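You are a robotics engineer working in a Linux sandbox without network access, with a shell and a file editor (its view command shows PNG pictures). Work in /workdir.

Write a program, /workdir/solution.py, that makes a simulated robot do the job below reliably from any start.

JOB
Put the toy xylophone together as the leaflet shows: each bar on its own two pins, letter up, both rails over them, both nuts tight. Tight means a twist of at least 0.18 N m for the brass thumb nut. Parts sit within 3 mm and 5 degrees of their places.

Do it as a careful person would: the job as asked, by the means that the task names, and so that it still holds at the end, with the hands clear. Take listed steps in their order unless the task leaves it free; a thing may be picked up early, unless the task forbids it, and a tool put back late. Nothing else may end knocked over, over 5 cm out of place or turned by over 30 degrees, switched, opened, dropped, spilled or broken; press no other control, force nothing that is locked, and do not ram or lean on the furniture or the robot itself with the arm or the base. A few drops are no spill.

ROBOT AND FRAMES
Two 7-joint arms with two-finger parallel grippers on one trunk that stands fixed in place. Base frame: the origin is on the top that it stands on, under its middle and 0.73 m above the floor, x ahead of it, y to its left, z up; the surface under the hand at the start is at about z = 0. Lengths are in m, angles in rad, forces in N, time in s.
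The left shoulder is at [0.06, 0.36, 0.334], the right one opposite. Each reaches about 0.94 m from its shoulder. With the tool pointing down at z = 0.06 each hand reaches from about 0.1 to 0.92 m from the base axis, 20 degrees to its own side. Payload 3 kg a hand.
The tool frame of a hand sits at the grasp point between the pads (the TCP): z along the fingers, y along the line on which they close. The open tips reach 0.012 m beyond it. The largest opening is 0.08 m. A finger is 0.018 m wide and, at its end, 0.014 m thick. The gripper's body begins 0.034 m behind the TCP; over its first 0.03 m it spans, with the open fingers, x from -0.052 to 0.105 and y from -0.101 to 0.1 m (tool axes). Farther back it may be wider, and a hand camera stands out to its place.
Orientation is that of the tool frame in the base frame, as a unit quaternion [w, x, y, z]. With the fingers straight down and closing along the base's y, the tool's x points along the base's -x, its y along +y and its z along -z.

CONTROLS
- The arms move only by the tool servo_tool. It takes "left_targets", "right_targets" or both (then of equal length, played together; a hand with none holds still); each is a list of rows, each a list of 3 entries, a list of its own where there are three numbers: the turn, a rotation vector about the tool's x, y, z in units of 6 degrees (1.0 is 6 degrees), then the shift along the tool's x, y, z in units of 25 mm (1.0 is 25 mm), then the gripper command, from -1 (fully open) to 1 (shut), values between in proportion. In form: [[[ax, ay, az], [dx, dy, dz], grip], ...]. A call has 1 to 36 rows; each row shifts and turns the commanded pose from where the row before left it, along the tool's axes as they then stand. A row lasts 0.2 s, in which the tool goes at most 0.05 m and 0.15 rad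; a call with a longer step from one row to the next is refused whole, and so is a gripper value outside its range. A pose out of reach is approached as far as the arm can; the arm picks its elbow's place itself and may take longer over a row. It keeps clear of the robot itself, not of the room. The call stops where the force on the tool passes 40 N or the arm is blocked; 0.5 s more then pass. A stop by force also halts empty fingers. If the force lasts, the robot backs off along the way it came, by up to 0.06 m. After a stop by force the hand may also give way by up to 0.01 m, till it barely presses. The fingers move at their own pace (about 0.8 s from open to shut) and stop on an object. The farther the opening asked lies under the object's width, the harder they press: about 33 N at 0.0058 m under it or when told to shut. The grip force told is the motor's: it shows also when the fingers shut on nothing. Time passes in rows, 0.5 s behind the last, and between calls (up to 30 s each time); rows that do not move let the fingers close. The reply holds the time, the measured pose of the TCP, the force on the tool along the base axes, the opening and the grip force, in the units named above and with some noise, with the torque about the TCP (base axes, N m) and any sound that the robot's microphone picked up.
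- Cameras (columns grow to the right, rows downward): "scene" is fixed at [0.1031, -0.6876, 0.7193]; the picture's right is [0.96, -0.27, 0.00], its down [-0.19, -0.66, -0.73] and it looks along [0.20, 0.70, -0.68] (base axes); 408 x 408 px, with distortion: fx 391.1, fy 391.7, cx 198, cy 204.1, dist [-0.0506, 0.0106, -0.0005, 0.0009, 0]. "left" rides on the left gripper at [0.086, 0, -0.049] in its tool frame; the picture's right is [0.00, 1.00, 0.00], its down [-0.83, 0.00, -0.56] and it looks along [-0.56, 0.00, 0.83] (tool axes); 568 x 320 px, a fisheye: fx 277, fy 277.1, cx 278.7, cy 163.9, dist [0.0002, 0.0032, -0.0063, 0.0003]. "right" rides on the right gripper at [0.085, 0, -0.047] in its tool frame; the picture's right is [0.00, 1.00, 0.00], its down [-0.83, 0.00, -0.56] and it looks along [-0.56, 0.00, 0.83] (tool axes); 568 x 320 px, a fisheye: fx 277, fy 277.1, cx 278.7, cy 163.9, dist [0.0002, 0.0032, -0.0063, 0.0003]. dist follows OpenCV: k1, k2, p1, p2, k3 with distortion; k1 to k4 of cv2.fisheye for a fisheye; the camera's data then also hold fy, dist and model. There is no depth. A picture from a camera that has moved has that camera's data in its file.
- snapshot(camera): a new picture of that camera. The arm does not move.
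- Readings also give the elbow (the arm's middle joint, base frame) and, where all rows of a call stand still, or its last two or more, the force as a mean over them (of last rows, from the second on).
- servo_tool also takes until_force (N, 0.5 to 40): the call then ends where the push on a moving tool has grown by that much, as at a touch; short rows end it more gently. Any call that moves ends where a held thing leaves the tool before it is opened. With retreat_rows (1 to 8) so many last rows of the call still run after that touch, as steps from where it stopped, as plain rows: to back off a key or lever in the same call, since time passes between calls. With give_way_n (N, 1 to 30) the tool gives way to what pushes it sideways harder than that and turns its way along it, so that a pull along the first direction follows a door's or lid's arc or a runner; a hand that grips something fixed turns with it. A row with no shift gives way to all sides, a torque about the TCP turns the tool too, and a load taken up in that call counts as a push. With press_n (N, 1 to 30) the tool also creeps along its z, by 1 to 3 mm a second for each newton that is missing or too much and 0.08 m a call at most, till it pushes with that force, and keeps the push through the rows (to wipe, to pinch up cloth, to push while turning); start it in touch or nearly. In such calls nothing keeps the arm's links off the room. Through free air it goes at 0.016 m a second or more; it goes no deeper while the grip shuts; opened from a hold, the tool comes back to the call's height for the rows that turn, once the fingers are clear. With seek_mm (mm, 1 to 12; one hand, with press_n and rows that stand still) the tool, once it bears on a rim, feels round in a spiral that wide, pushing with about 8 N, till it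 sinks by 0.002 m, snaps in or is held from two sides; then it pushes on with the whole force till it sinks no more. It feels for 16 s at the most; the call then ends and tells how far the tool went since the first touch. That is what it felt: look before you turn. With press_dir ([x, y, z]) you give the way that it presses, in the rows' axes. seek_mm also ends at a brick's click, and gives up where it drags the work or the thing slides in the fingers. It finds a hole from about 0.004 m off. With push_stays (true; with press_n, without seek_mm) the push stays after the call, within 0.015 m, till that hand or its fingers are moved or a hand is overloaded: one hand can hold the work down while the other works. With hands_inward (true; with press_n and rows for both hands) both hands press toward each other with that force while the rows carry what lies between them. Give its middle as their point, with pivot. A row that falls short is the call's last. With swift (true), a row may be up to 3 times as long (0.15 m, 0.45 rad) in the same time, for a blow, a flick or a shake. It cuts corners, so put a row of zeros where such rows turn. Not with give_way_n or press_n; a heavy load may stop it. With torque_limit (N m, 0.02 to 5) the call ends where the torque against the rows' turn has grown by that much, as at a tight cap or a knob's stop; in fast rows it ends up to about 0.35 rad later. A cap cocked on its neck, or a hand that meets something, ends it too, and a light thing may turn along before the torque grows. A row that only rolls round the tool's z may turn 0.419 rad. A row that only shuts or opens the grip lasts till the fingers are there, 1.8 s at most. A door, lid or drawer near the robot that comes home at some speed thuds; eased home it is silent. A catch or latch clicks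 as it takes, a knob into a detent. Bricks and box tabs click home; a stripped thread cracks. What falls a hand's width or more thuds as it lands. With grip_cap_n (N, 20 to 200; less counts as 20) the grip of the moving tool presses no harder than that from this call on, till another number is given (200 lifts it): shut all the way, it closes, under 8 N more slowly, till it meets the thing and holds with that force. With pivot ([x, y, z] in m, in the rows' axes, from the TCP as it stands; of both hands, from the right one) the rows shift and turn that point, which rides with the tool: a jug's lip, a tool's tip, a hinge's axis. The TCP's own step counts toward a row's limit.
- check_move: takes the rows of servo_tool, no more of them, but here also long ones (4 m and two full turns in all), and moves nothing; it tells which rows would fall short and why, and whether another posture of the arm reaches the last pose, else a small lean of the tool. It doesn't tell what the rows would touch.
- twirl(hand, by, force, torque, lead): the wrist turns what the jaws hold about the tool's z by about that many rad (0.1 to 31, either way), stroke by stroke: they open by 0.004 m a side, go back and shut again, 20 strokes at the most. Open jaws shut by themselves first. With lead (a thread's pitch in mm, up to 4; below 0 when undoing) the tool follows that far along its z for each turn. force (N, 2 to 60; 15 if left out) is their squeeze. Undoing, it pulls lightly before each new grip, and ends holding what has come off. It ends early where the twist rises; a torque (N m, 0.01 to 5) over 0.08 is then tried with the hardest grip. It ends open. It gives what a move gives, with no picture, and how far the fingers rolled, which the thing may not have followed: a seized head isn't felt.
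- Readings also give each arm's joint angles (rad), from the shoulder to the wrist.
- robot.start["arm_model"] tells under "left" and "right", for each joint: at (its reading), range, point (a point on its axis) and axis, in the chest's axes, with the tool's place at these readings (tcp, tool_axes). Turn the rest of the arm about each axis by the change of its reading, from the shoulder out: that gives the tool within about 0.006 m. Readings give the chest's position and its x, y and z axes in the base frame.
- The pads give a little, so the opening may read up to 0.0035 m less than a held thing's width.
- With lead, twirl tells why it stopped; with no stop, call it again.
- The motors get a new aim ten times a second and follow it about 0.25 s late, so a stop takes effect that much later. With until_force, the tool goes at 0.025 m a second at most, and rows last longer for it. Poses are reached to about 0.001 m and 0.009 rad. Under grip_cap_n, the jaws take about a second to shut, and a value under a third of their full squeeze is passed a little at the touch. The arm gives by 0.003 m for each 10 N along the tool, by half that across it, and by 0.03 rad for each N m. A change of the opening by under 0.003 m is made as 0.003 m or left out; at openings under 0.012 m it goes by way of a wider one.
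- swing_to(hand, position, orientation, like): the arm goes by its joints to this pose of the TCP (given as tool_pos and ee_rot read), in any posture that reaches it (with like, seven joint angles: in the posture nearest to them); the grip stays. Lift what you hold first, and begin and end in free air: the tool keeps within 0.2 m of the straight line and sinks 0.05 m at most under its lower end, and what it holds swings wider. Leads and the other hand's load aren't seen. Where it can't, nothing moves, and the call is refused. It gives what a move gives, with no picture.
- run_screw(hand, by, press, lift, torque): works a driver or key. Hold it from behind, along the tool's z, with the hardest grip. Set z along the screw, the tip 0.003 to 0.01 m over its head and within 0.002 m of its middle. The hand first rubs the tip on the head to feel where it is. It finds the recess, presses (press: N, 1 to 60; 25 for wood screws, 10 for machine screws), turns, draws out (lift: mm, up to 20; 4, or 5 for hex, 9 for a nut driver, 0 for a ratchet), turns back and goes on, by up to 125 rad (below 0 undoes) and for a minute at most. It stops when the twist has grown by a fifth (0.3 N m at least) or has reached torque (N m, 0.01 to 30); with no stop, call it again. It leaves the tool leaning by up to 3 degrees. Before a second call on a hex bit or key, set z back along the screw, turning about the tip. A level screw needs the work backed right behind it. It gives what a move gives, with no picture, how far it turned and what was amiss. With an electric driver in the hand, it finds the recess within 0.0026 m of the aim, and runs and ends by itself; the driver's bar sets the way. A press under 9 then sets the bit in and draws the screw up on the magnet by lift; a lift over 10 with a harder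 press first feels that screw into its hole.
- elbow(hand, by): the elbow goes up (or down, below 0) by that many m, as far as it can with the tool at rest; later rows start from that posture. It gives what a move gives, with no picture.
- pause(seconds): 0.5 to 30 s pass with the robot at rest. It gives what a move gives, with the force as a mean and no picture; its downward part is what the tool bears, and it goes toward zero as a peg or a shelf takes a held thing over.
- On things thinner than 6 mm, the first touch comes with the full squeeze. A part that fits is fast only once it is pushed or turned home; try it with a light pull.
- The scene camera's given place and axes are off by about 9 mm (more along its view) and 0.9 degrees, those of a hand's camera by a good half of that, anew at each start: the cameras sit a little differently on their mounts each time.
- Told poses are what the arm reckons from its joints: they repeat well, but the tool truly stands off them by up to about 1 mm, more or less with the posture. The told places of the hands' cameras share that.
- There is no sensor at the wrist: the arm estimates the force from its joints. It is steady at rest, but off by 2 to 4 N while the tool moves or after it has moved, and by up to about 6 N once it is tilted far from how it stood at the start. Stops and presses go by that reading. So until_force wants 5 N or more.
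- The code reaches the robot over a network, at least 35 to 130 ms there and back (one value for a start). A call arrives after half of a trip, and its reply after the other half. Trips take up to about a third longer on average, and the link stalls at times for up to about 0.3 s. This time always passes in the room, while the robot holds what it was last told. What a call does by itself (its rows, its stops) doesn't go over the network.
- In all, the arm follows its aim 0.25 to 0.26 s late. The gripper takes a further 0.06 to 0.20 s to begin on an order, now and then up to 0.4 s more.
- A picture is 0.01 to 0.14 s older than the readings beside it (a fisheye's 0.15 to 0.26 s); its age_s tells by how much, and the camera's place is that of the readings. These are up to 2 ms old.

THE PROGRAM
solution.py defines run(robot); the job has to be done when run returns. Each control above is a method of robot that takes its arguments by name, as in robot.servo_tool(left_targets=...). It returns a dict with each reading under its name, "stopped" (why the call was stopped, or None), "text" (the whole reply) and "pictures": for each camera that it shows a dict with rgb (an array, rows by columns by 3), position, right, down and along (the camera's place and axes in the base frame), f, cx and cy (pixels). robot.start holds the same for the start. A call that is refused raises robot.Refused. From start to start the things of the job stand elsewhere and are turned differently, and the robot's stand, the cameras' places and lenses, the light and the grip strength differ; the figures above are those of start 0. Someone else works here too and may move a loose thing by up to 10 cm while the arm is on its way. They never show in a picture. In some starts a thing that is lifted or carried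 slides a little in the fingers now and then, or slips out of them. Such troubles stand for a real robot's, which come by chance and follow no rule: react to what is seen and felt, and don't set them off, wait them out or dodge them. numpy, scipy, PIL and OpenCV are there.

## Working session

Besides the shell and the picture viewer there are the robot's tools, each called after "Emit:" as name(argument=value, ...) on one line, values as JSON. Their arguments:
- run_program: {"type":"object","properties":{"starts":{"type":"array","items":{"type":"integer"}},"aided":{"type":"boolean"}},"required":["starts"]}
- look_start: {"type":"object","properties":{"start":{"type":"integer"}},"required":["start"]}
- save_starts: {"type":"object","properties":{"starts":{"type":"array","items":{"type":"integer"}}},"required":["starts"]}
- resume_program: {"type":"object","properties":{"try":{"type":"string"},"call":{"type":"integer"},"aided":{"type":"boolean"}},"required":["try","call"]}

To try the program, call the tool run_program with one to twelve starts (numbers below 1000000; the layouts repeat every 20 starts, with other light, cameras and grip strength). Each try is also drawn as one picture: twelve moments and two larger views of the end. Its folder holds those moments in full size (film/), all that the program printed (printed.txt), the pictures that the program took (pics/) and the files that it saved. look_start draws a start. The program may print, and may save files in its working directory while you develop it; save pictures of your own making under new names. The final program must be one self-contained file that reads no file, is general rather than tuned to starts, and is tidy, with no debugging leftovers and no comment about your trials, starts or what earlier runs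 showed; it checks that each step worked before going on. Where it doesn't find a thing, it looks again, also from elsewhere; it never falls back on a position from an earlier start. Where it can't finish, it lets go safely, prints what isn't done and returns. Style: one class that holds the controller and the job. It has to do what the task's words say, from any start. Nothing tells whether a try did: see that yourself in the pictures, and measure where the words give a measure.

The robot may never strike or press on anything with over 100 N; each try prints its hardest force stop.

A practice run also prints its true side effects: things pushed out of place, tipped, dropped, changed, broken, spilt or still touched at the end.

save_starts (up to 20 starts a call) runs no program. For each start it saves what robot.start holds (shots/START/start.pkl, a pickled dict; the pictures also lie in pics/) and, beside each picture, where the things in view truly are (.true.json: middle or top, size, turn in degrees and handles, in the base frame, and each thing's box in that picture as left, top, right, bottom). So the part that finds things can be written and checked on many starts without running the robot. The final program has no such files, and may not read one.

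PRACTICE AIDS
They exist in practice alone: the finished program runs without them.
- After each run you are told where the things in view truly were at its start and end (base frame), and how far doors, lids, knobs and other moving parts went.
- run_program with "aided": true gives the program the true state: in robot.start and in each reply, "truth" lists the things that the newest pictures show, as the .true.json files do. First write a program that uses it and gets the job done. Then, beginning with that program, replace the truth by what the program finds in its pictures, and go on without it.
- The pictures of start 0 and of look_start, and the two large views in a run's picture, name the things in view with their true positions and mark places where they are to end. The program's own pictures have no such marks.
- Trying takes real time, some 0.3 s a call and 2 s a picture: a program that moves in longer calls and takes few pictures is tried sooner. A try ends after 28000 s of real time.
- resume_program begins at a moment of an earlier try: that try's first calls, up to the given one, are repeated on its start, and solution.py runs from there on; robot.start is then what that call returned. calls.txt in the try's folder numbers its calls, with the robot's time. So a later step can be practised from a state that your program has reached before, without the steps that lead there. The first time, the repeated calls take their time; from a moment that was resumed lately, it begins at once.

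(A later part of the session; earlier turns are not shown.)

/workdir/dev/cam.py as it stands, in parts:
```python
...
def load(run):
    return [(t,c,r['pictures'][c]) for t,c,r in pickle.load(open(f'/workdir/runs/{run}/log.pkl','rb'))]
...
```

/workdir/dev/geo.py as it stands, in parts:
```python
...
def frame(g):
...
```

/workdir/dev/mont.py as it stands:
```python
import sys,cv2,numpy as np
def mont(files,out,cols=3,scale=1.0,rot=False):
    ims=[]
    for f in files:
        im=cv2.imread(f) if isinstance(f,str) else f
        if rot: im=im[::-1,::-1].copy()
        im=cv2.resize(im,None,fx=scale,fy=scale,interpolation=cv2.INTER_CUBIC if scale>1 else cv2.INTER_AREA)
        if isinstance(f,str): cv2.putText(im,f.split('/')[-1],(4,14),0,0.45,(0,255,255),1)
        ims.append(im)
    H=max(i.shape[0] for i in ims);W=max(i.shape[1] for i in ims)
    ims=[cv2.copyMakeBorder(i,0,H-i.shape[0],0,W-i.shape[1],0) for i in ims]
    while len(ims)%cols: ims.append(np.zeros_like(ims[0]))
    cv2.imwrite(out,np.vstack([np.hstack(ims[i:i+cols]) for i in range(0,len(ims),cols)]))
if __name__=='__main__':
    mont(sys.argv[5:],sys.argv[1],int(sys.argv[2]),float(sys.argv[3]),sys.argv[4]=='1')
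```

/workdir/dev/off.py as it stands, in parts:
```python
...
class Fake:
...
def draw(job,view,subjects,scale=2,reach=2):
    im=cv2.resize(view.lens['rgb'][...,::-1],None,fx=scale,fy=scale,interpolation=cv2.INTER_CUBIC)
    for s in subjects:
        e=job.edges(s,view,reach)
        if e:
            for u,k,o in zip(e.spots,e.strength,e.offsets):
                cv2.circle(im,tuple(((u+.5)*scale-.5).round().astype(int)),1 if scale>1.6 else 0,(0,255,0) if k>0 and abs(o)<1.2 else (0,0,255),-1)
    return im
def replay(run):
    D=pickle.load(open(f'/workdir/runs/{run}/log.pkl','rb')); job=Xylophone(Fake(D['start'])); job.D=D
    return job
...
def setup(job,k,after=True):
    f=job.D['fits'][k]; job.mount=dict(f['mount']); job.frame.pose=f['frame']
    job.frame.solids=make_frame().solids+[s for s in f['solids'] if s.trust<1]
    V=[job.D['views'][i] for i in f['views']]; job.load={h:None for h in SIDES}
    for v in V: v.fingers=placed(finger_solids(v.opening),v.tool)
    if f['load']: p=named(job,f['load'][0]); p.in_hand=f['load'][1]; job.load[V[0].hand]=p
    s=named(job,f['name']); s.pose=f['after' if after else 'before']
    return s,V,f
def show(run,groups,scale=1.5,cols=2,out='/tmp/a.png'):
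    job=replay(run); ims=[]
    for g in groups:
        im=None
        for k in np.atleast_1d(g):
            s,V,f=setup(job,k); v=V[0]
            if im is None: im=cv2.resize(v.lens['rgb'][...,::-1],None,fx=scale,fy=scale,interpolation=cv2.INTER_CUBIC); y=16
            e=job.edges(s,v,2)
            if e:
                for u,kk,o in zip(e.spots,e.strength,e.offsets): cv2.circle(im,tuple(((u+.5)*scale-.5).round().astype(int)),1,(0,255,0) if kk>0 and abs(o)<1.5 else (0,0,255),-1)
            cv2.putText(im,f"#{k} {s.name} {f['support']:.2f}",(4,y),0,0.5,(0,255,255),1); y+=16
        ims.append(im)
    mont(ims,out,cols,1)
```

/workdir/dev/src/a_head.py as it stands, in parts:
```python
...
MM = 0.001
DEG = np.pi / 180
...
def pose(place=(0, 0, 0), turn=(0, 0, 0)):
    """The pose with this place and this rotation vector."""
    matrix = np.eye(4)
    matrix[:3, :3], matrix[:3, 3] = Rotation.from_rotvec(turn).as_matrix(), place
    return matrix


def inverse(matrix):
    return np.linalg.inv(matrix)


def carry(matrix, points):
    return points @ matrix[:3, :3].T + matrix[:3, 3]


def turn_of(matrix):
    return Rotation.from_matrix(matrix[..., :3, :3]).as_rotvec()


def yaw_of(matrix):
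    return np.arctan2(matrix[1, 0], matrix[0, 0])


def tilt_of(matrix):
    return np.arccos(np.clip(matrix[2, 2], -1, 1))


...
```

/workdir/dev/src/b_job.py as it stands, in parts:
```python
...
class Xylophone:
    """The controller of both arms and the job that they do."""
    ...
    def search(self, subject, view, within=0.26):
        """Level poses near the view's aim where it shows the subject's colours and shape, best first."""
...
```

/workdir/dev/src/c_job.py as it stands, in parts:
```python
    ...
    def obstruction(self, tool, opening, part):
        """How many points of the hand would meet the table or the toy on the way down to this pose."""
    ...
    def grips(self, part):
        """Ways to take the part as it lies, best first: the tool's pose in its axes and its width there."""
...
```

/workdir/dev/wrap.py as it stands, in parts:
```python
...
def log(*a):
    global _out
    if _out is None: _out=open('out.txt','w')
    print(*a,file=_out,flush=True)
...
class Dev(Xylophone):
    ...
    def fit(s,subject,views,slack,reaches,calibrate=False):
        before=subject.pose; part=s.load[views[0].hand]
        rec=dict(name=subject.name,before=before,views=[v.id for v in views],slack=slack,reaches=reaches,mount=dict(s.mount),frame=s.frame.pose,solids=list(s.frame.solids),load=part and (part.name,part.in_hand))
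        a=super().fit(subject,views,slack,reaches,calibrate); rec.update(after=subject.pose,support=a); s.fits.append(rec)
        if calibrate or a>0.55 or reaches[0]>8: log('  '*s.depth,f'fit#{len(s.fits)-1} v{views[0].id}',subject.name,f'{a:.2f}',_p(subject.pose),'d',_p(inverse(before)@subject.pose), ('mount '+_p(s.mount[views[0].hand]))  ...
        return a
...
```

```bash
cd /workdir/dev; cat > pf.py <<'E'
import sys,re
for run in sys.argv[1:]:
    L=open(f'/workdir/runs/{run}/out.txt').read().split('\n')
    for i,l in enumerate(L):
        if l.strip()=='<pick None':
            a=max(j for j in range(i) if L[j].strip().startswith('>pick')); B=[x.strip() for x in L[a:i]]
            fits=[re.search(r' (\d\.\d\d) ',x).group(1) for x in B if x.startswith('fit#')]
            sl=[re.sub(r'\s+',' ',re.sub(r'\] \[.*F ','] F ',x[6:].split(' q ')[0])) for x in B if x.startswith('slide False')]
            tv=[x.split()[1] for x in B if x.startswith('travel')]
            print(run[4:],a,B[0].split()[1],tv,fits,sl,'SLIP' if any('held thing' in x for x in B) else '')
E
python3 pf.py 030_start1 030_start12 030_start3 030_start6
```

```text
start1 92 red ['left'] ['0.97', '0.95'] ['False [386.4 -10.8 14.4] err [-0.1 -0.3 19.9] F [-1.3, 2.5, 2.6] op 0.0379'] 
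start1 132 red ['left'] ['0.95', '0.95'] ['False [386.6 -10.7 15.1] err [ 0.1 -0. 19.4] F [0.0, 2.7, 4.7] op 0.0379'] 
start1 171 red ['left'] ['0.95', '0.95'] ['False [386.6 -10.7 15.2] err [-0.1 -0. 19.2] F [-1.5, 0.0, 0.8] op 0.0379'] 
start1 383 yellow ['left'] ['0.97', '0.97'] ['False [300.7 375.8 115. ] err [ -0.3 0.1 -24.6] F [-0.1, 0.0, 0.0] op 0.0'] SLIP
start1 425 yellow ['left'] ['0.97'] ['False [268.3 382.3 65.1] err [-0.4 -0.2 17.5] F [-1.7, 0.5, 1.6] op 0.0379'] 
start1 462 yellow ['left'] ['0.97', '0.96'] ['False [309.9 386.6 30.4] err [0.3 1. 7.2] F [0.4, 1.3, 3.1] op 0.0379'] 
start1 681 green ['right'] ['0.56', '0.50'] [] 
start1 2666 keeper ['right'] ['0.96', '0.88'] ['False [374.3 -37.4 20. ] err [0.7 0.1 6.2] F [1.1, -0.7, 2.9] op 0.0301'] 
start1 2757 keeper ['right'] ['0.96', '0.88'] ['False [374.4 -37.2 20.2] err [1.4 0.9 6.2] F [2.2, 0.6, 0.1] op 0.0301'] 
start1 3041 thumb ['left'] ['0.90', '0.81'] ['False [404.8 320.2 115. ] err [ -0.1 0.3 -30.6] F [-1.8, 0.4, -0.3] op 0.0'] SLIP
start12 246 orange ['right'] ['0.92'] ['False [ 237.1 -347.8 64.6] err [-3.3 3.1 43.9] F [0.9, 0.3, 0.6] op 0.0384'] 
start12 282 orange ['right'] ['0.91'] ['False [ 243.2 -348.4 64.6] err [-3.2 2.6 48.4] F [2.0, 2.4, 1.1] op 0.0384'] 
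start12 317 orange ['right'] ['0.93'] ['False [ 230.2 -347.1 64.8] err [-3.6 3.4 40.6] F [0.8, 0.3, -1.0] op 0.0384'] 
start3 234 orange ['right'] ['0.96', '0.68'] ['False [386.2 -24.1 14.1] err [-0.4 0.3 20.9] F [1.4, -1.2, 0.1] op 0.038'] 
start3 273 orange ['right'] ['0.95', '0.73'] ['False [386.5 -24. 13.8] err [-0.7 -0.1 20.9] F [1.3, -2.0, 0.8] op 0.038'] 
start3 312 orange ['right'] ['0.96', '0.72'] ['False [386.2 -23.9 13.9] err [-1. 0. 21.] F [0.0, -2.2, -1.1] op 0.038'] 
start3 351 orange ['right'] ['0.96', '0.92'] ['False [380.3 -31.2 13.8] err [-0.1 1. 20.9] F [-0.2, -1.2, 0.2] op 0.038'] 
start3 390 orange ['right'] ['0.95', '0.94'] ['False [380.6 -31.3 13.9] err [ 0.1 1.3 20.6] F [1.3, -1.0, -0.1] op 0.038'] 
start3 429 orange ['right'] ['0.90', '0.72'] ['False [386.6 -22.9 14. ] err [ 0.3 0. 20.6] F [0.1, -1.3, 0.2] op 0.038'] 
start3 468 orange ['right'] ['0.95', '0.94'] ['False [380.5 -31.2 13.9] err [-0.2 0.5 20.6] F [1.6, 0.5, -1.5] op 0.038'] 
start3 507 orange ['right'] ['0.96', '0.87'] ['False [384.1 -26.7 13.9] err [ 0.1 0.4 20.7] F [0.0, -2.8, -0.5] op 0.038'] 
start3 546 orange ['right'] ['0.96', '0.75'] ['False [384.2 -26.8 13.6] err [ 0.2 0.5 21.2] F [0.6, -2.0, 1.1] op 0.038'] 
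start3 585 orange ['right'] ['0.97', '0.83'] ['False [384.3 -26.6 14. ] err [-0.8 0.7 20.8] F [1.3, -2.1, 0.0] op 0.038'] 
start3 624 orange ['right'] ['0.95', '0.72'] ['False [386.2 -24.1 13.9] err [-0.4 -0.7 20.9] F [2.0, -2.2, 1.3] op 0.038'] 
start3 663 orange ['right'] ['0.95', '0.79'] ['False [386.4 -23.8 13.9] err [-0.8 0.6 20.9] F [2.0, -0.1, 0.5] op 0.038'] 
start3 702 orange ['right'] ['0.96', '0.95'] ['False [375.5 -36.9 14.2] err [-0.3 1. 26.7] F [0.9, -1.3, 0.3] op 0.0382'] 
start6 284 orange ['right'] ['0.96', '0.89'] ['False [397.2 -61.2 53.4] err [ 0. 3.4 11.6] F [1.0, -0.8, -0.6] op 0.0311'] 
start6 324 orange ['right'] ['0.95', '0.84'] ['False [397.1 -61.3 53.4] err [ 0.4 3.3 11.5] F [1.3, -0.2, 0.1] op 0.0311'] 
start6 364 orange ['right'] ['0.95', '0.92'] ['False [397.2 -61. 53.4] err [ 0.4 2.6 11.4] F [2.8, -1.7, -2.2] op 0.0311'] 
start6 516 orange ['right'] ['0.97', '0.96'] ['False [ 323.3 -313.2 30.2] err [-0.3 0.4 6.8] F [1.5, 1.7, -1.7] op 0.0381'] 
start6 779 green ['right'] ['0.89', '0.00'] [] 
start6 817 green ['right'] ['0.80', '0.92'] ['False [269.6 -64.6 14.3] err [-0.4 0.9 14.5] F [-0.5, 1.0, 1.5] op 0.0377'] 
start6 856 green ['right'] ['0.73', '0.94'] ['False [270.2 -64.8 14.4] err [ 0.7 0.7 16.6] F [-1.0, -0.9, -0.6] op 0.0377'] 
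start6 895 green ['right'] ['0.75', '0.97'] ['False [269.1 -61.5 14.3] err [-0.4 -0.5 12. ] F [-1.4, -1.5, -1.9] op 0.0377'] 
start6 934 green ['right'] ['0.88', '0.90'] ['False [269.7 -64.6 14.2] err [-0.6 0.1 9.9] F [-2.3, 0.6, -0.5] op 0.0377'] 
start6 973 green ['right'] ['0.85', '0.94'] ['False [270.5 -69.8 14.6] err [-1.6 0.7 3. ] F [-2.7, 0.1, 0.8] op 0.0377'] 
start6 1108 teal ['right'] ['0.27'] [] 
start6 2247 keeper ['right'] ['0.95', '0.93'] ['False [374.3 -33.2 115. ] err [ 0. 0. -29.5] F [2.7, -0.5, -2.2] op 0.0'] SLIP
start6 2612 keeper ['left'] ['0.61', '0.39'] [] 
start6 2744 keeper ['left'] ['0.04'] [] 
start6 2851 keeper ['right'] ['0.06'] [] 
```

```bash
cd /workdir/dev; cat > t21.py <<'E'
from off import *
import re,sys
run,line=sys.argv[1],int(sys.argv[2])
L=open(f'/workdir/runs/{run}/out.txt').read().split('\n')
k=int(re.search(r'fit#(\d+)',[l for l in L[line:] if 'fit#' in l][0]).group(1))
job=replay(run); job.leaflet.pose=job.D['leaflet']; s,V,f=setup(job,k,False)
G=job.grips(s); T=V[0].tool; print('tool',T[:3,3]*1000,yaw_of(T)/DEG,'part',s.pose[:3,3]*1000,'frame',job.frame.pose[:3,3]*1000)
for g in G[:int(sys.argv[3])]:
    T=s.pose@g.pose; print(round(g.dislike,2),'w',round(g.width*1000,1),'in part',g.pose[:3,3]*1000,'yaw',round(yaw_of(T)/DEG),'tilt',round(180-tilt_of(T)/DEG),'blocked',job.obstruction(T,g.width+0.014,s),'studs',[(carry(inverse(T)@job.frame.pose,np.array([0,y,0.069]))*1000).round() for y in (-.035,.035)])
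E
python3 t21.py 030_start3 234 12; python3 t21.py 030_start1 92 6;  python3 t21.py 030_start6 817 6; python3 t21.py 030_start6 284 6
```

```text
tool [385.1 -23.4 115.4] 49.793920737467914 part [385.19 -23.71   4.46] frame [307.46   7.13  -0.19]
16.0 w 24.0 in part [ 0.  0. 10.] yaw 50 tilt 3 blocked 30 studs [array([ -42., -107.,  -60.]), array([-11., -44., -57.])]
17.77 w 24.0 in part [ 3.32  0.   10.  ] yaw 50 tilt 3 blocked 34 studs [array([ -39., -107.,  -60.]), array([ -8., -44., -57.])]
18.0 w 24.0 in part [ 0.  0. 10.] yaw -130 tilt 3 blocked 35 studs [array([ 42., 107., -60.]), array([ 11.,  44., -57.])]
18.46 w 24.0 in part [-17.25   0.    10.  ] yaw 50 tilt 3 blocked 34 studs [array([ -60., -107.,  -60.]), array([-28., -44., -57.])]
18.47 w 24.0 in part [-9.39  0.   10.  ] yaw 50 tilt 3 blocked 35 studs [array([ -52., -107.,  -60.]), array([-21., -44., -57.])]
18.57 w 24.0 in part [-3.32  0.   10.  ] yaw 50 tilt 3 blocked 36 studs [array([ -46., -107.,  -60.]), array([-15., -44., -57.])]
18.87 w 24.0 in part [-9.39  0.   10.  ] yaw -130 tilt 3 blocked 36 studs [array([ 52., 107., -60.]), array([ 21.,  44., -57.])]
18.87 w 24.0 in part [ 9.39  0.   10.  ] yaw 50 tilt 3 blocked 36 studs [array([ -33., -107.,  -60.]), array([ -2., -44., -57.])]
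18.93 w 24.0 in part [-26.55   0.    10.  ] yaw 50 tilt 3 blocked 34 studs [array([ -69., -107.,  -60.]), array([-38., -44., -57.])]
19.26 w 24.0 in part [-17.25   0.    10.  ] yaw -130 tilt 3 blocked 36 studs [array([ 60., 107., -60.]), array([ 28.,  44., -57.])]
19.26 w 24.0 in part [17.25  0.   10.  ] yaw 50 tilt 3 blocked 36 studs [array([ -25., -107.,  -60.]), array([  6., -44., -57.])]
19.77 w 24.0 in part [-3.32  0.   10.  ] yaw -130 tilt 3 blocked 39 studs [array([ 46., 107., -60.]), array([ 15.,  44., -57.])]
tool [386.4 -10.6 115.2] -95.67862387015492 part [393.36  53.06   3.53] frame [263.97   8.5   -0.01]
31.62 w 24.0 in part [-64.46   0.    10.  ] yaw -96 tilt 3 blocked 61 studs [array([ -3., 155., -64.]), array([-12.,  86., -60.])]
32.5 w 24.0 in part [-18.09   0.    10.  ] yaw 84 tilt 3 blocked 69 studs [array([ -44., -155.,  -64.]), array([-35., -86., -60.])]
32.82 w 24.0 in part [-64.46   0.    10.  ] yaw 84 tilt 3 blocked 64 studs [array([   3., -155.,  -64.]), array([ 12., -86., -60.])]
32.9 w 24.0 in part [-18.09   0.    10.  ] yaw -96 tilt 3 blocked 70 studs [array([ 44., 155., -64.]), array([ 35.,  86., -60.])]
32.99 w 24.0 in part [-27.85   0.    10.  ] yaw 84 tilt 3 blocked 69 studs [array([ -34., -155.,  -64.]), array([-25., -86., -60.])]
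33.29 w 24.0 in part [-9.84  0.   10.  ] yaw -96 tilt 3 blocked 72 studs [array([ 52., 155., -64.]), array([ 43.,  86., -60.])]
tool [269.8 -64.3 115.1] 102.5928738479288 part [268.72 -61.37   4.94] frame [358.56  13.94   0.38]
0.0 w 24.0 in part [  0.   0. -10.] yaw 103 tilt 1 blocked 0 studs [array([ 53., 140., -53.]), array([ 55.,  70., -53.])]
0.15 w 24.0 in part [ -3.   0. -10.] yaw 103 tilt 1 blocked 0 studs [array([ 56., 140., -53.]), array([ 58.,  70., -53.])]
0.15 w 24.0 in part [  3.   0. -10.] yaw 103 tilt 1 blocked 0 studs [array([ 50., 140., -53.]), array([ 52.,  70., -53.])]
0.42 w 24.0 in part [ -8.48   0.   -10.  ] yaw -77 tilt 1 blocked 0 studs [array([ -62., -140.,  -53.]), array([-63., -70., -53.])]
0.42 w 24.0 in part [ -8.48   0.   -10.  ] yaw 103 tilt 1 blocked 0 studs [array([ 62., 140., -53.]), array([ 63.,  70., -53.])]
0.42 w 24.0 in part [  8.48   0.   -10.  ] yaw 103 tilt 1 blocked 0 studs [array([ 45., 140., -53.]), array([ 46.,  70., -53.])]
tool [396.6 -61.2 115.3] 150.34619295916585 part [396.87 -62.12  48.7 ] frame [355.33  13.2    0.24]
1.21 w 17.7 in part [ 0.   -4.42  1.88] yaw 150 tilt 13 blocked 0 studs [array([ 44.,  60., -34.]), array([ 98.,  15., -29.])]
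1.58 w 9.0 in part [  0.  -17.5   0. ] yaw 150 tilt 35 blocked 0 studs [array([ 44.,  40., -42.]), array([ 98.,   1., -20.])]
1.75 w 9.0 in part [ -3.32 -17.5    0.  ] yaw 150 tilt 35 blocked 0 studs [array([ 48.,  40., -42.]), array([101.,   1., -20.])]
1.75 w 9.0 in part [  3.32 -17.5    0.  ] yaw 150 tilt 35 blocked 0 studs [array([ 41.,  40., -42.]), array([ 94.,   1., -20.])]
2.05 w 9.0 in part [ -9.39 -17.5    0.  ] yaw 150 tilt 35 blocked 0 studs [array([ 54.,  40., -42.]), array([107.,   1., -20.])]
2.44 w 9.0 in part [-17.25 -17.5    0.  ] yaw -30 tilt 35 blocked 0 studs [array([-62., -40., -42.]), array([-115.,   -1.,  -20.])]
```

```bash
cd /workdir/dev; f() { sed -n "$2p" ../runs/$1/out.txt | grep -v "NOTE\|TRUTH" | cut -c1-${3:-210}; echo; }; f 030_start12 186,215; f 030_start12 247,255; f 030_start12 318,328; f 030_start12 356,366;  f 030_start1 426,433; f 030_start1 463,473; sed -n 1,30p ../runs/030_start12/out.txt | grep -v "TRUTH\|NOTE" | grep "mount" | cut -c1-220;  grep "mount" ../runs/030_start12/out.txt ../runs/027_start12/out.txt| cut -c1-260
```

```text
>put_on orange bar t=297.9 n=184
  >pick orange bar t=297.9 n=184
    >reach_for orange bar t=297.9 n=184
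       swing 0 tilt 54 54 0 rot 71 z 0.31 0.11 0.11 dev 0.05 [ 0.8 -0.4 -0.6  2.6  2.   0.1  0.6] [ 0.4  0.2 -0.4  0.3  0.7 -0.4  0.2] [ 235. -348.  115.] err 0.24
       swing 1 tilt 34 34 31 rot 29 z 0.19 0.16 0.16 dev 0.00 [-0.3 -0.   0.2  2.6  2.2 -0.  -0.7] [-0.4  0.1  0.5 -0.   0.  -0.  -0.5] [ 481.5 -439.1  163.8] err 0.42
       travel right 27 [ 287.2 -351.3  114.7] q [-1.4  0.3  1.6  2.8  2.4 -0.5 -2.1] risk [1.3] calls 14 cpu 21.3
     fit#99 v32 orange bar 0.95 [ 229.4 -344.1   19.5] r[ -0.9   0.2 176.3] d [-3.5 -3.6  0.3] r[ 0.   0.6 -0.1] 
     slide True [ 290.8 -348.1   64.5] err [-0.3  0.4  0.5] [-0.11, 0.0, -0.07] F [1.0, -0.1, 1.2] op 0.038 q [-0.8  0.3  1.1  2.8  2.1 -0.3 -1.7]
     fit#100 v33 orange bar 0.95 [ 228.4 -344.1   19.1] r[ -0.8  -0.  176.3] d [ 1.   0.1 -0.5] r[-0.   0.6  0. ] 
     slide True [ 289.7 -348.1   29.1] err [ 0.3  0.4 -0.3] [0.45, -0.13, 0.0] F [3.0, 0.1, 2.2] op 0.038 q [ 0.2  0.3  0.2  2.9  2.  -0.1 -1.6]
     slide True [ 290.  -347.7  115. ] err [0.1 0.7 0.5] [-0.35, -0.22, 0.35] F [0.6, 0.7, -0.5] op 0.0232 q [-1.3  0.4  1.6  2.8  2.3 -0.5 -2. ]
     fit#101 v34 orange bar 0.30 [ 229.9 -343.2  105.4] r[ -0.8  -0.3 176.3] d [-1.1 -0.1  0.4] r[-0.1  0.3 -0.3] 
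     fit#102 v34 orange bar 0.28 [ 228.8 -343.2  105.6] r[ -1.3  -0.3 176.3] d [ 0.  -0.1  0.5] r[-0.1  0.6 -0.4] 
     fit#103 v34 orange bar 0.20 [ 227.9 -344.   116. ] r[ 11.1  -0.6 176.1] d [-0.   0.8  0.1] r[-0.1  2.6 -0.2] 
     fit#104 v34 orange bar 0.42 [ 231.7 -342.3   93.8] r[-15.3   0.2 176. ] d [ 0.  -1.1 -0.7] r[-0.  -0.3 -0. ] 
     fit#105 v34 orange bar 0.03 [ 229.2 -343.3  127.3] r[ 24.9  -1.  175. ] d [0.  0.  0.6] r[-0.1  3.6  0. ] 
     fit#106 v34 orange bar 0.49 [ 236.4 -342.7   83.5] r[-27.4   0.5 174.2] d [ 0.  -0.9 -1.2] r[-0.  -2.4 -0.4] 
     fit#107 v34 orange bar 0.16 [ 231.7 -343.4  136.9] r[ 46.3  -1.7 170.6] d [ 0.  -0.  -0.3] r[-0.1 -0.6 -0. ] 
     fit#108 v34 orange bar 0.42 [ 242.2 -344.    75.6] r[-44.5   1.3 171.5] d [-0.   0.1 -0.2] r[ 0.  -1.1  0.4] 
     fit#109 v34 orange bar 0.09 [ 239.3 -343.9  151.3] r[ 66.8  -2.1 163.9] d [-0.  -0.  -0.2] r[0.  0.4 0. ] 
     fit#110 v34 orange bar 0.22 [ 253.8 -345.7   64.7] r[-67.2   2.  164. ] d [-0.   1.1  0.2] r[-0.  -0.7  0.4] 
  <pick right
  >set_down right t=356.4 n=212
    >lower right  t=356.4 n=212
       travel right 0 [ 289.9 -348.2  116.7] q [-1.4  0.3  1.6  2.8  2.5 -0.5 -2.2] risk [2.1] calls 1 cpu 0.7
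       slide True [ 289.7 -348.1   44.1] err [-0.2  0.7 -0.9] [-0.1, 0.58, -1.49] F [2.9, 5.8, 1.8] op 0.024 q [-0.4  0.3  0.8  2.9  1.9 -0.2 -1.5]
       slide True [ 289.7 -348.1   28.1] err [ 0.4 -0.3  0.9] [-0.35, -0.33, 0.92] F [3.0, 2.2, 0.5] op 0.0236 q [ 0.2  0.3  0.1  2.8  2.  -0.1 -1.6]

  >pick orange bar t=414.5 n=242
    >reach_for orange bar t=414.5 n=242
       travel right 5 [ 233.4 -344.3  115.1] q [ 1.  -0.1 -0.7  2.9  2.8 -0.4  0.8] risk [2.5] calls 4 cpu 9.3
     fit#130 v38 orange bar 0.92 [ 233.8 -347.5   19.6] r[-2.9 -0.  -5.9] d [ 3.8 -2.6 -1.4] r[ 0.1 -0.2 -0.2] 
     slide False [ 237.1 -347.8   64.6] err [-3.3  3.1 43.9] [-2.75, 0.14, -0.05] F [0.9, 0.3, 0.6] op 0.0384 q [ 1.  -0.1 -0.8  2.9  2.8 -0.3  0.7]
     slide True [ 233.8 -344.7  115. ] err [-0.1 -0.1 -0.3] [0.0, 0.0, -0.0] F [1.8, 0.8, 0.5] op 0.0384 q [ 1.  -0.1 -0.7  2.9  2.8 -0.4  0.7]
  <pick None

  >pick orange bar t=537.5 n=291
    >reach_for orange bar t=537.5 n=291
       swing 0 tilt 54 54 2 rot 127 z 0.25 0.12 0.12 dev 0.05 [ 1.6 -0.5 -1.   2.6  1.8  0.2 -0.1] [-0.2  0.3 -0.1  0.2  0.9 -0.6  1. ] [ 256.1 -346.5  115.5] err 0.25
       travel right 1 [ 225.8 -343.9  114.3] q [ 1.  -0.2 -0.6  2.9  2.7 -0.3  0.8] risk [2.9] calls 10 cpu 17.1
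     fit#170 v46 orange bar 0.93 [ 233.5 -347.5   19.8] r[-1.9 -0.3 -5.9] d [ 4.  -2.8 -1. ] r[ 0.1  0.8 -0.1] 
     STOP servo_tool stopped in row 3 (right hand): the arm was blocked (arm near the robot's body); the commanded pose is now the 
     slide False [ 230.2 -347.1   64.8] err [-3.6  3.4 40.6] [-1.77, -0.94, 0.14] F [0.8, 0.3, -1.0] op 0.0384 q [ 1.  -0.1 -0.7  2.9  2.8 -0.3  0.8]
     slide True [ 226.6 -343.7  115. ] err [-0.4 -0.4  0.3] [0.0, -0.0, 0.0] F [1.4, 2.2, -1.3] op 0.0384 q [ 1.  -0.2 -0.7  2.9  2.7 -0.4  0.8]
  <pick None

  <measure True
  >pick orange bar t=609.3 n=322
    >reach_for orange bar t=609.3 n=322
       travel right 0 [ 230.5 -343.5  114.9] q [ 0.5 -0.   0.1  2.9  2.7 -0.4  1. ] risk [1.8] calls 5 cpu 5.7
     fit#190 v50 orange bar 0.86 [ 233.3 -347.3   19.9] r[-11.8   0.1  -5.9] d [ 3.2 -1.5 -1.9] r[ 0.5 -0.1 -0.1] 
     slide True [ 233.8 -338.1   63.9] err [-0.2  0.8 -0.1] [0.17, -0.13, 0.26] F [0.6, 1.2, 1.3] op 0.0384 q [ 0.6  0.2  0.   2.9  2.4 -0.2  1.5]
     fit#191 v51 orange bar 0.86 [ 232.8 -346.6   19.5] r[-11.3   0.   -5.6] d [-0.5  0.7 -0.3] r[ 0.4 -0.1  0.3] 
     slide True [ 232.9 -344.6   29.3] err [ 0.3 -0.2 -0.6] [-0.26, 0.08, -0.03] F [-0.6, 1.6, 2.1] op 0.0384 q [ 1.   0.4 -0.3  2.9  2.3 -0.1  1.6]
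     slide True [ 233.2 -344.8  115. ] err [ 0.3 -0.7  0.6] [-0.01, -0.15, -0.33] F [1.1, 0.3, -0.2] op 0.0232 q [ 0.4 -0.   0.1  2.9  2.7 -0.4  1. ]

  >pick yellow bar t=628.8 n=370
    >reach_for yellow bar t=628.8 n=370
       swing 0 tilt 33 33 2 rot 84 z 0.16 0.11 0.12 dev 0.02 [-1.8  0.   1.7  2.6  2.   0.1 -0.1] [-0.   0.3  0.2  0.3  0.5 -0.5  1. ] [251.4 380.6 115. ] err 0.24
       travel left 14 [267.8 382.8 114.8] q [-1.7  0.3  1.8  2.8  2.5 -0.4 -2.3] risk [1.6] calls 11 cpu 17.1
     fit#216 v64 yellow bar 0.97 [252.  380.7  20.1] r[-1.6 -0.   5.7] d [0.5 0.3 0.4] r[ 0.2  0.2 -0. ] 
     slide False [268.3 382.3  65.1] err [-0.4 -0.2 17.5] [-0.8, -0.04, -0.04] F [-1.7, 0.5, 1.6] op 0.0379 q [-1.2  0.2  1.3  2.9  2.3 -0.3 -2.1]

  >pick yellow bar t=703.7 n=402
    >reach_for yellow bar t=703.7 n=402
       swing 0 tilt 33 33 2 rot 85 z 0.16 0.11 0.11 dev 0.02 [-1.8 -0.   1.8  2.6  2.1  0.1 -0.2] [-0.1  0.3  0.2  0.3  0.4 -0.5  1. ] [248.1 380.6 115. ] err 0.26
       travel left 17 [309.4 386.6 115.1] q [-1.3  0.2  1.3  2.7  2.7 -0.4  0.6] risk [1.2] calls 10 cpu 17.1
     fit#236 v68 yellow bar 0.97 [251.4 380.8  20.3] r[-1.6 -0.3  5.7] d [0.1 0.2 0.5] r[ 0.2 -0.1 -0. ] 
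     slide True [309.6 386.6  65.3] err [-0.7  0.1 -0. ] [0.13, -0.22, 0.06] F [0.9, 0.3, 2.2] op 0.0379 q [-0.8  0.3  0.9  2.7  2.3 -0.3  1. ]
     fit#237 v69 yellow bar 0.96 [251.7 380.8  20.4] r[ 0.  -0.4  5.7] d [ 0.3 -0.   0. ] r[-0.  -0.4  0. ] 
     STOP servo_tool stopped in row 9 (left hand): the force on the tool changed by as much as was asked; the commanded pose now li
     slide False [309.9 386.6  30.4] err [0.3 1.  7.2] [-0.01, 0.23, -0.06] F [0.4, 1.3, 3.1] op 0.0379 q [-0.5  0.3  0.6  2.7  2.1 -0.2  1.2]

   fit#1 v1 frame 0.89 [259.4 -39.1   0. ] r[  0.   0. -89.] d [ 1.  -2.3  0. ] r[-0.   0.  -0.3] mount [-3.5 -2.6  6.5] r[0.3 0.3 0.4]
   fit#2 v5 frame 0.71 [258.8 -38.8  -0. ] r[  0.    0.  -88.9] d [-0.3 -0.6 -0. ] r[-0.   0.   0.1] mount [-2.3 -3.9  1.8] r[ 0.  -0.2  0. ]
../runs/030_start12/out.txt:   fit#1 v1 frame 0.89 [259.4 -39.1   0. ] r[  0.   0. -89.] d [ 1.  -2.3  0. ] r[-0.   0.  -0.3] mount [-3.5 -2.6  6.5] r[0.3 0.3 0.4]
../runs/030_start12/out.txt:   fit#2 v5 frame 0.71 [258.8 -38.8  -0. ] r[  0.    0.  -88.9] d [-0.3 -0.6 -0. ] r[-0.   0.   0.1] mount [-2.3 -3.9  1.8] r[ 0.  -0.2  0. ]
../runs/027_start12/out.txt:   fit#1 v1 frame 0.89 [259.4 -39.1  -0. ] r[ -0.   0. -89.] d [ 0.9 -2.4 -0. ] r[-0.   0.  -0.4] mount [-3.7 -2.9  6.5] r[0.3 0.3 0.4]
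../runs/027_start12/out.txt:   fit#2 v5 frame 0.72 [258.9 -38.8  -0. ] r[  0.    0.  -88.9] d [-0.3 -0.5 -0. ] r[-0.   0.   0.1] mount [-2.5 -3.9  1.8] r[ 0.  -0.2  0. ]
```

```bash
cd /workdir/dev; cat > t22.py <<'E'
from off import *
import sys
seen={}
for f in sorted(glob.glob('/workdir/runs/02[05-9]_*/log.pkl')+glob.glob('/workdir/runs/030_*/log.pkl')):
    run=f.split('/')[-2]; st=int(run.split('start')[1])
    if open(f.replace('log.pkl','out.txt')).read(20).startswith('>locate'): seen[st]=run
out={}
for st,run in sorted(seen.items()):
    D=pickle.load(open(f'/workdir/runs/{run}/log.pkl','rb')); cal=[f for f in D['fits'][:12] if f['reaches'][0]==18]
    out[st]=dict(start=D['start'],cal=[(f,[D['views'][i] for i in f['views']]) for f in cal])
    print(run,[(f'{f["support"]:.2f}',len(f['views'])) for f in cal],[np.r_[m[:3,3]*1000,turn_of(m)/DEG].round(1) for m in D['mount'].values()])
pickle.dump(out,open('/tmp/cal.pkl','wb'))
E
python3 t22.py; python3 - <<'E'
from off import *
job=replay('030_start12'); s,V,f=setup(job,2); job.mount=job.D['mount']
mont([draw(job,v,[s],1.5) for v in V],'/tmp/a.png',2,1)
E
```

```text
025_start0 [('0.88', 4), ('0.83', 4)] [array([1.7, 6. , 1.5, 0.3, 0. , 0.3]), array([  1.5,   2.7, -14.3,  -0.2,  -0.1,  -0.3])]
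030_start1 [('0.91', 4), ('0.90', 4)] [array([-0.3, -4.4,  1.9, -0.4,  0.2,  0.2]), array([-6.4, -1.3,  5.6,  0.1,  0.4, -0.4])]
025_start2 [('0.91', 4), ('0.91', 4)] [array([ 3.3, -0.6, -4.5,  0.5, -0.9,  0. ]), array([ 3.7,  5.9, 12.8, -0.1,  0.2, -0.4])]
030_start3 [('0.87', 4), ('0.89', 4)] [array([ 1.2,  3.3,  0.5, -0.3, -0.1,  0.4]), array([-3.9,  5. , -2. , -0. ,  0.2,  0. ])]
025_start4 [('0.89', 4), ('0.88', 4)] [array([ 1.7,  3.1,  1.5, -0.1, -0.5,  0.1]), array([-0.4, -1.2, -2.4, -0.6,  0.1,  0.2])]
020_start5 [('0.90', 4), ('0.91', 4)] [array([ 1.7, -2.3, 12.9,  0.1,  0.5, -0.1]), array([ 4.1, -1.4, -4.6,  0. , -0. ,  0.6])]
030_start6 [('0.89', 4), ('0.89', 4)] [array([-0.1,  0.5, -1.6, -0. ,  0.4, -0.1]), array([ 3.5,  2.8,  1.1,  0.2,  0.1, -0.2])]
025_start7 [('0.89', 4), ('0.88', 4)] [array([-2.3,  1.1, -1.2,  0.3, -0.3, -0.2]), array([ 4.9,  0.3,  2.6,  0.1, -0.1,  0. ])]
025_start8 [('0.91', 4), ('0.80', 4)] [array([ 0.6,  3.1, 10.7,  0.3,  0.1,  0.6]), array([ 3.1, -6.3,  1.9, -0.7, -0.4,  0.6])]
026_start9 [('0.92', 4), ('0.89', 4)] [array([ 2. , -2.7, 16.1,  0.6, -0.1,  0.2]), array([ 1.1, -5.6, 14. , -0.2,  0. ,  0.7])]
026_start10 [('0.89', 4), ('0.88', 4)] [array([-0.8, -0.2,  1.8,  0. , -0.2,  0.4]), array([ 1.1,  3.4, -8.7, -0.1,  0.4, -0.1])]
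020_start11 [('0.86', 4), ('0.85', 4)] [array([-1.5, -0.8, 10.2, -0.2, -0.1, -0.3]), array([ 4.3,  0.2, -2.5,  0.3, -0.3, -0.1])]
030_start12 [('0.89', 4), ('0.71', 4)] [array([-3.5, -2.6,  6.5,  0.3,  0.3,  0.4]), array([-2.3, -3.9,  1.8,  0. , -0.2,  0. ])]
027_start13 [('0.88', 4), ('0.90', 4)] [array([-2. , -2.5,  5.4, -0.5,  0.3, -0.1]), array([ 3.4,  0.1, -0.2, -0.4, -0.3, -0.3])]
027_start14 [('0.93', 4), ('0.91', 4)] [array([ 4.5,  4.2,  8.8, -0.2,  0.4,  0.1]), array([ 6.9,  5.9, -0. ,  0.3, -0.4, -0. ])]
020_start15 [('0.88', 4), ('0.89', 4)] [array([-1. , -2.6,  5.8, -0. ,  0.1,  0.3]), array([ 1.2, -1.8, -1.8, -0.1,  0.4,  0.1])]
027_start16 [('0.88', 4), ('0.87', 4)] [array([ 1.4, -0.6,  0.5, -0.5, -0. , -0.1]), array([ 2.8, -2. , -7.2, -0.1, -0.4, -0.3])]
027_start17 [('0.90', 4), ('0.88', 4)] [array([-1. ,  3.9,  8.3,  0.2,  0.5,  0.1]), array([-1.5,  2.2,  2.4, -0.1, -0.2,  0.5])]
027_start18 [('0.87', 4), ('0.89', 4)] [array([ 3.8,  1.8, -6.7, -0.3,  0.6, -0.2]), array([ 6.4, -0.7, -4.5, -0.2,  0.2, -0.4])]
027_start19 [('0.88', 4), ('0.88', 4)] [array([-1.2, -3.6,  1.9, -0. , -0.4, -0.1]), array([ 0.2,  0.8,  6.5, -0.2, -0.6,  0.2])]
```

View /tmp/a.png

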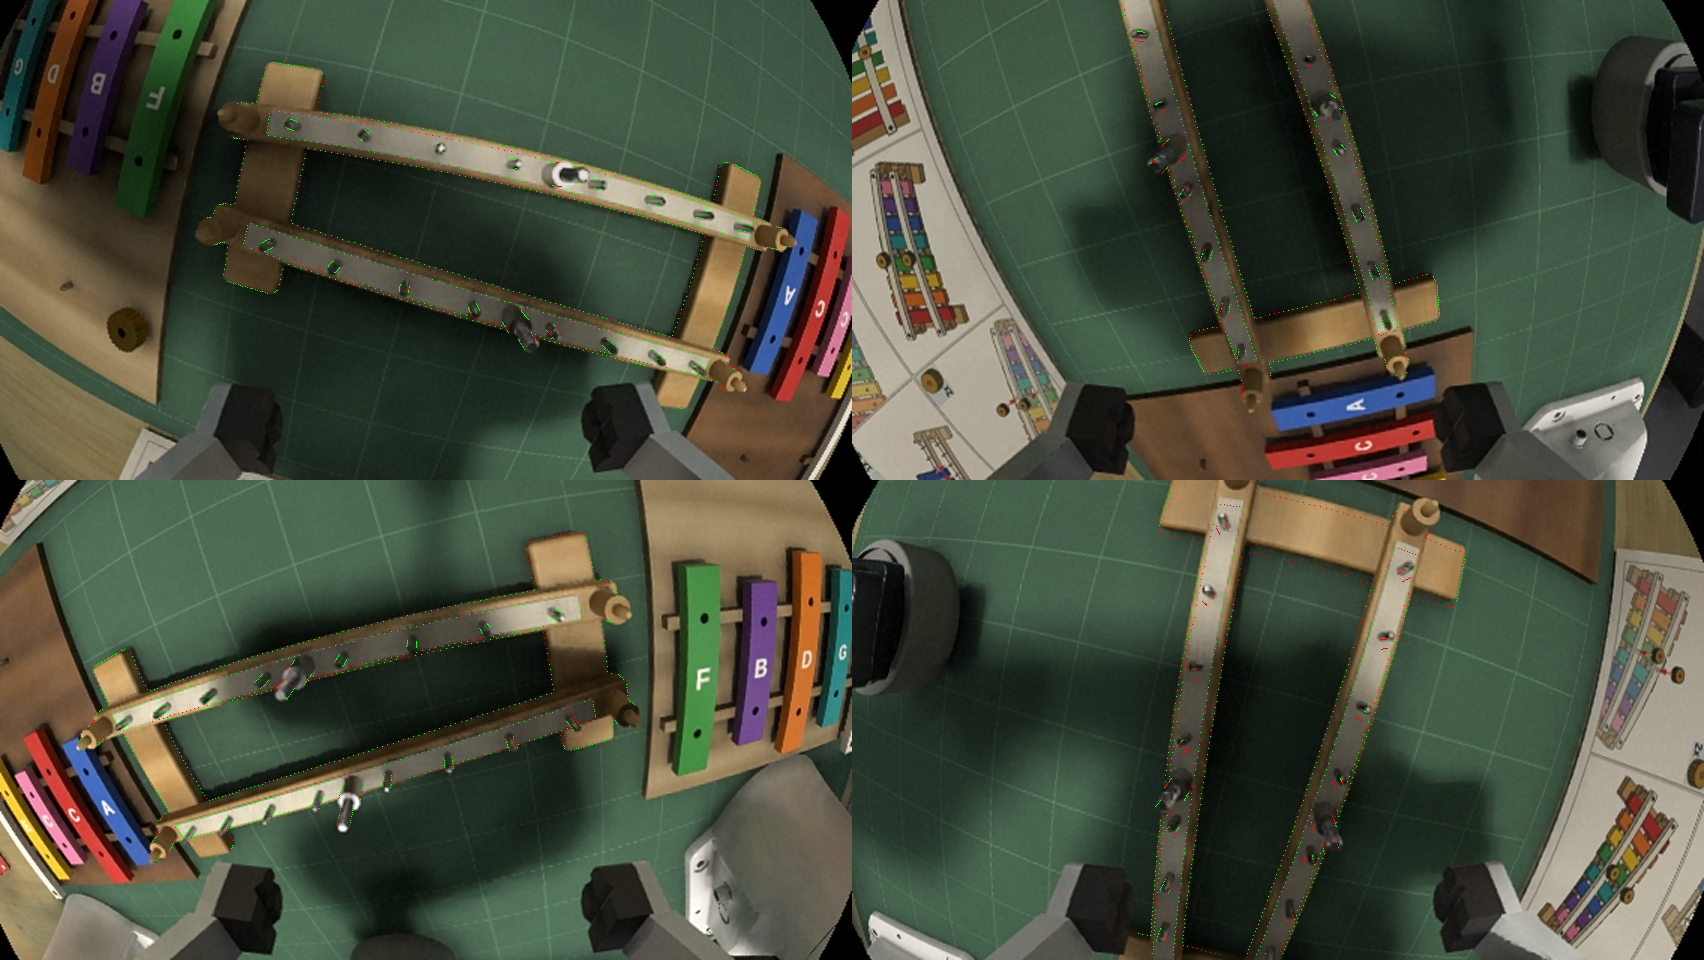

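```bash
cd /workdir/dev; cat > t23.py <<'E'
from off import *
import sys
C=pickle.load(open('/tmp/cal.pkl','rb')); rng=np.random.default_rng(int(sys.argv[1]))
R=(18, 15, 12, 10, 7, 5, 4, 3, 3)
def cal(job,V,frame,m0,multi):
    h=V[0].hand; best=(0,None); n=0
    for shift in [0*X]+([8*MM*X,-8*MM*X,8*MM*Y,-8*MM*Y] if multi else []):
        job.mount[h]=m0@pose(shift); job.frame.pose=frame; n+=1
        for r in ((R[:5],R) if multi else (R,)): s=job.fit(job.frame,V,(8,8,0.1,0.03,0.03,3),r,calibrate=True)
        if s>best[0]: best=(s,job.mount[h])
        if s>0.84: break
    return best[0],best[1],n
for st in list(C)[int(sys.argv[1])::2]:
    job=Xylophone(Fake(C[st]['start']))
    for f,V in C[st]['cal']:
        t=time.time(); s0,m0,_=cal(job,V,f['before'],np.eye(4),False); s1,m1,n=cal(job,V,f['before'],np.eye(4),True)
        out=[]
        for k in range(2):
            p=m1@pose(rng.normal(0,1,3)*[5,5,9]*np.array(MM),rng.normal(0,0.5,3)*DEG); a=cal(job,V,f['before'],p,False); b=cal(job,V,f['before'],p,True); out.append(f'{a[0]:.2f}/{b[0]:.2f}({b[2]})')
        print(st,V[0].hand,f'{s0:.2f} -> {s1:.2f} ({n})',((m1-m0)[:3,3]*1000).round(1),out,f'{time.time()-t:.0f}s',flush=True)
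E
export OMP_NUM_THREADS=1 OPENBLAS_NUM_THREADS=1; (python3 t23.py 0 > /tmp/c0.txt &  python3 t23.py 1 > /tmp/c1.txt; wait); cat /tmp/c0.txt /tmp/c1.txt
```

```text
0 left 0.88 -> 0.89 (1) [ 0.   0.2 -0. ] ['0.89/0.88(1)', '0.88/0.88(1)'] 14s
0 right 0.83 -> 0.83 (5) [-0. -0. -0.] ['0.83/0.83(5)', '0.83/0.83(5)'] 51s
2 left 0.91 -> 0.91 (1) [0.2 0.1 0. ] ['0.91/0.91(1)', '0.91/0.91(1)'] 14s
2 right 0.91 -> 0.91 (1) [0.  0.1 0. ] ['0.91/0.91(1)', '0.91/0.91(1)'] 14s
4 left 0.89 -> 0.89 (1) [0.1 0.  0. ] ['0.89/0.89(1)', '0.89/0.89(1)'] 14s
4 right 0.88 -> 0.88 (1) [-0.1 -0.2 -0. ] ['0.88/0.88(1)', '0.88/0.88(1)'] 14s
6 left 0.89 -> 0.89 (1) [-0.1 -0.   0. ] ['0.89/0.89(1)', '0.89/0.89(1)'] 15s
6 right 0.89 -> 0.89 (1) [ 0.   0.1 -0. ] ['0.90/0.89(1)', '0.90/0.89(1)'] 14s
8 left 0.91 -> 0.91 (1) [-0.   0.1  0. ] ['0.91/0.91(1)', '0.91/0.91(1)'] 14s
8 right 0.80 -> 0.82 (5) [ 0.1 -0.7  0.2] ['0.82/0.82(5)', '0.82/0.82(5)'] 54s
10 left 0.89 -> 0.89 (1) [ 0. -0.  0.] ['0.89/0.89(1)', '0.90/0.89(1)'] 16s
10 right 0.88 -> 0.88 (1) [-0.1  0.  -0. ] ['0.88/0.88(1)', '0.88/0.88(1)'] 16s
12 left 0.89 -> 0.89 (1) [-0.1  0.1  0. ] ['0.89/0.89(1)', '0.89/0.89(1)'] 16s
12 right 0.71 -> 0.72 (5) [ 0.  -0.3  0. ] ['0.73/0.72(5)', '0.71/0.72(5)'] 55s
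14 left 0.93 -> 0.93 (1) [-0.  0.  0.] ['0.42/0.93(1)', '0.93/0.93(1)'] 17s
14 right 0.91 -> 0.91 (1) [ 0.2  0.2 -0. ] ['0.91/0.91(1)', '0.91/0.92(1)'] 16s
16 left 0.88 -> 0.88 (1) [-0.  -0.2  0. ] ['0.88/0.88(1)', '0.88/0.88(1)'] 16s
16 right 0.87 -> 0.87 (1) [ 0.1 -0.1 -0. ] ['0.87/0.87(1)', '0.86/0.86(1)'] 16s
18 left 0.87 -> 0.87 (1) [-0.1 -0.1 -0. ] ['0.86/0.87(1)', '0.87/0.87(1)'] 17s
18 right 0.89 -> 0.89 (1) [ 0.  -0.1 -0. ] ['0.89/0.89(1)', '0.89/0.89(1)'] 16s
1 left 0.91 -> 0.91 (1) [-0.  -0.2 -0. ] ['0.91/0.91(1)', '0.91/0.91(1)'] 13s
1 right 0.90 -> 0.89 (1) [-0.1  0.   0. ] ['0.89/0.89(1)', '0.89/0.89(1)'] 14s
3 left 0.87 -> 0.87 (1) [ 0.  -0.1 -0. ] ['0.87/0.87(1)', '0.87/0.87(1)'] 14s
3 right 0.89 -> 0.89 (1) [-0.1  0.1 -0. ] ['0.89/0.89(1)', '0.88/0.89(1)'] 14s
5 left 0.90 -> 0.90 (1) [-0.1  0.   0. ] ['0.90/0.90(1)', '0.91/0.90(1)'] 14s
5 right 0.91 -> 0.91 (1) [ 0. -0.  0.] ['0.91/0.91(1)', '0.91/0.91(1)'] 14s
7 left 0.89 -> 0.89 (1) [0.  0.1 0. ] ['0.90/0.90(1)', '0.89/0.90(1)'] 14s
7 right 0.88 -> 0.88 (1) [0.1 0.1 0. ] ['0.88/0.88(1)', '0.88/0.88(1)'] 14s
9 left 0.92 -> 0.92 (1) [0.  0.1 0. ] ['0.92/0.92(1)', '0.92/0.92(1)'] 14s
9 right 0.89 -> 0.89 (1) [-0.  -0.2  0. ] ['0.88/0.88(1)', '0.88/0.88(1)'] 14s
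11 left 0.86 -> 0.86 (1) [-0.  -0.1  0. ] ['0.86/0.86(1)', '0.86/0.86(1)'] 14s
11 right 0.85 -> 0.85 (1) [ 0.1  0.1 -0. ] ['0.85/0.85(1)', '0.85/0.85(1)'] 14s
13 left 0.88 -> 0.88 (1) [-0.1 -0.2  0. ] ['0.88/0.88(1)', '0.88/0.88(1)'] 16s
13 right 0.90 -> 0.90 (1) [ 0.1 -0.1  0. ] ['0.90/0.90(1)', '0.90/0.90(1)'] 16s
15 left 0.88 -> 0.88 (1) [-0.1 -0.1  0. ] ['0.88/0.88(1)', '0.88/0.88(1)'] 16s
15 right 0.89 -> 0.88 (1) [-0.1 -0.   0. ] ['0.88/0.89(1)', '0.88/0.88(1)'] 17s
17 left 0.90 -> 0.90 (1) [-0.2  0.1  0. ] ['0.90/0.90(1)', '0.90/0.90(1)'] 17s
17 right 0.88 -> 0.88 (1) [ 0. -0.  0.] ['0.88/0.88(1)', '0.88/0.88(1)'] 18s
19 left 0.88 -> 0.88 (1) [ 0.1 -0.1 -0. ] ['0.88/0.88(1)', '0.88/0.88(1)'] 16s
19 right 0.88 -> 0.87 (1) [ 0.1 -0.   0. ] ['0.87/0.88(1)', '0.88/0.88(1)'] 15s
```

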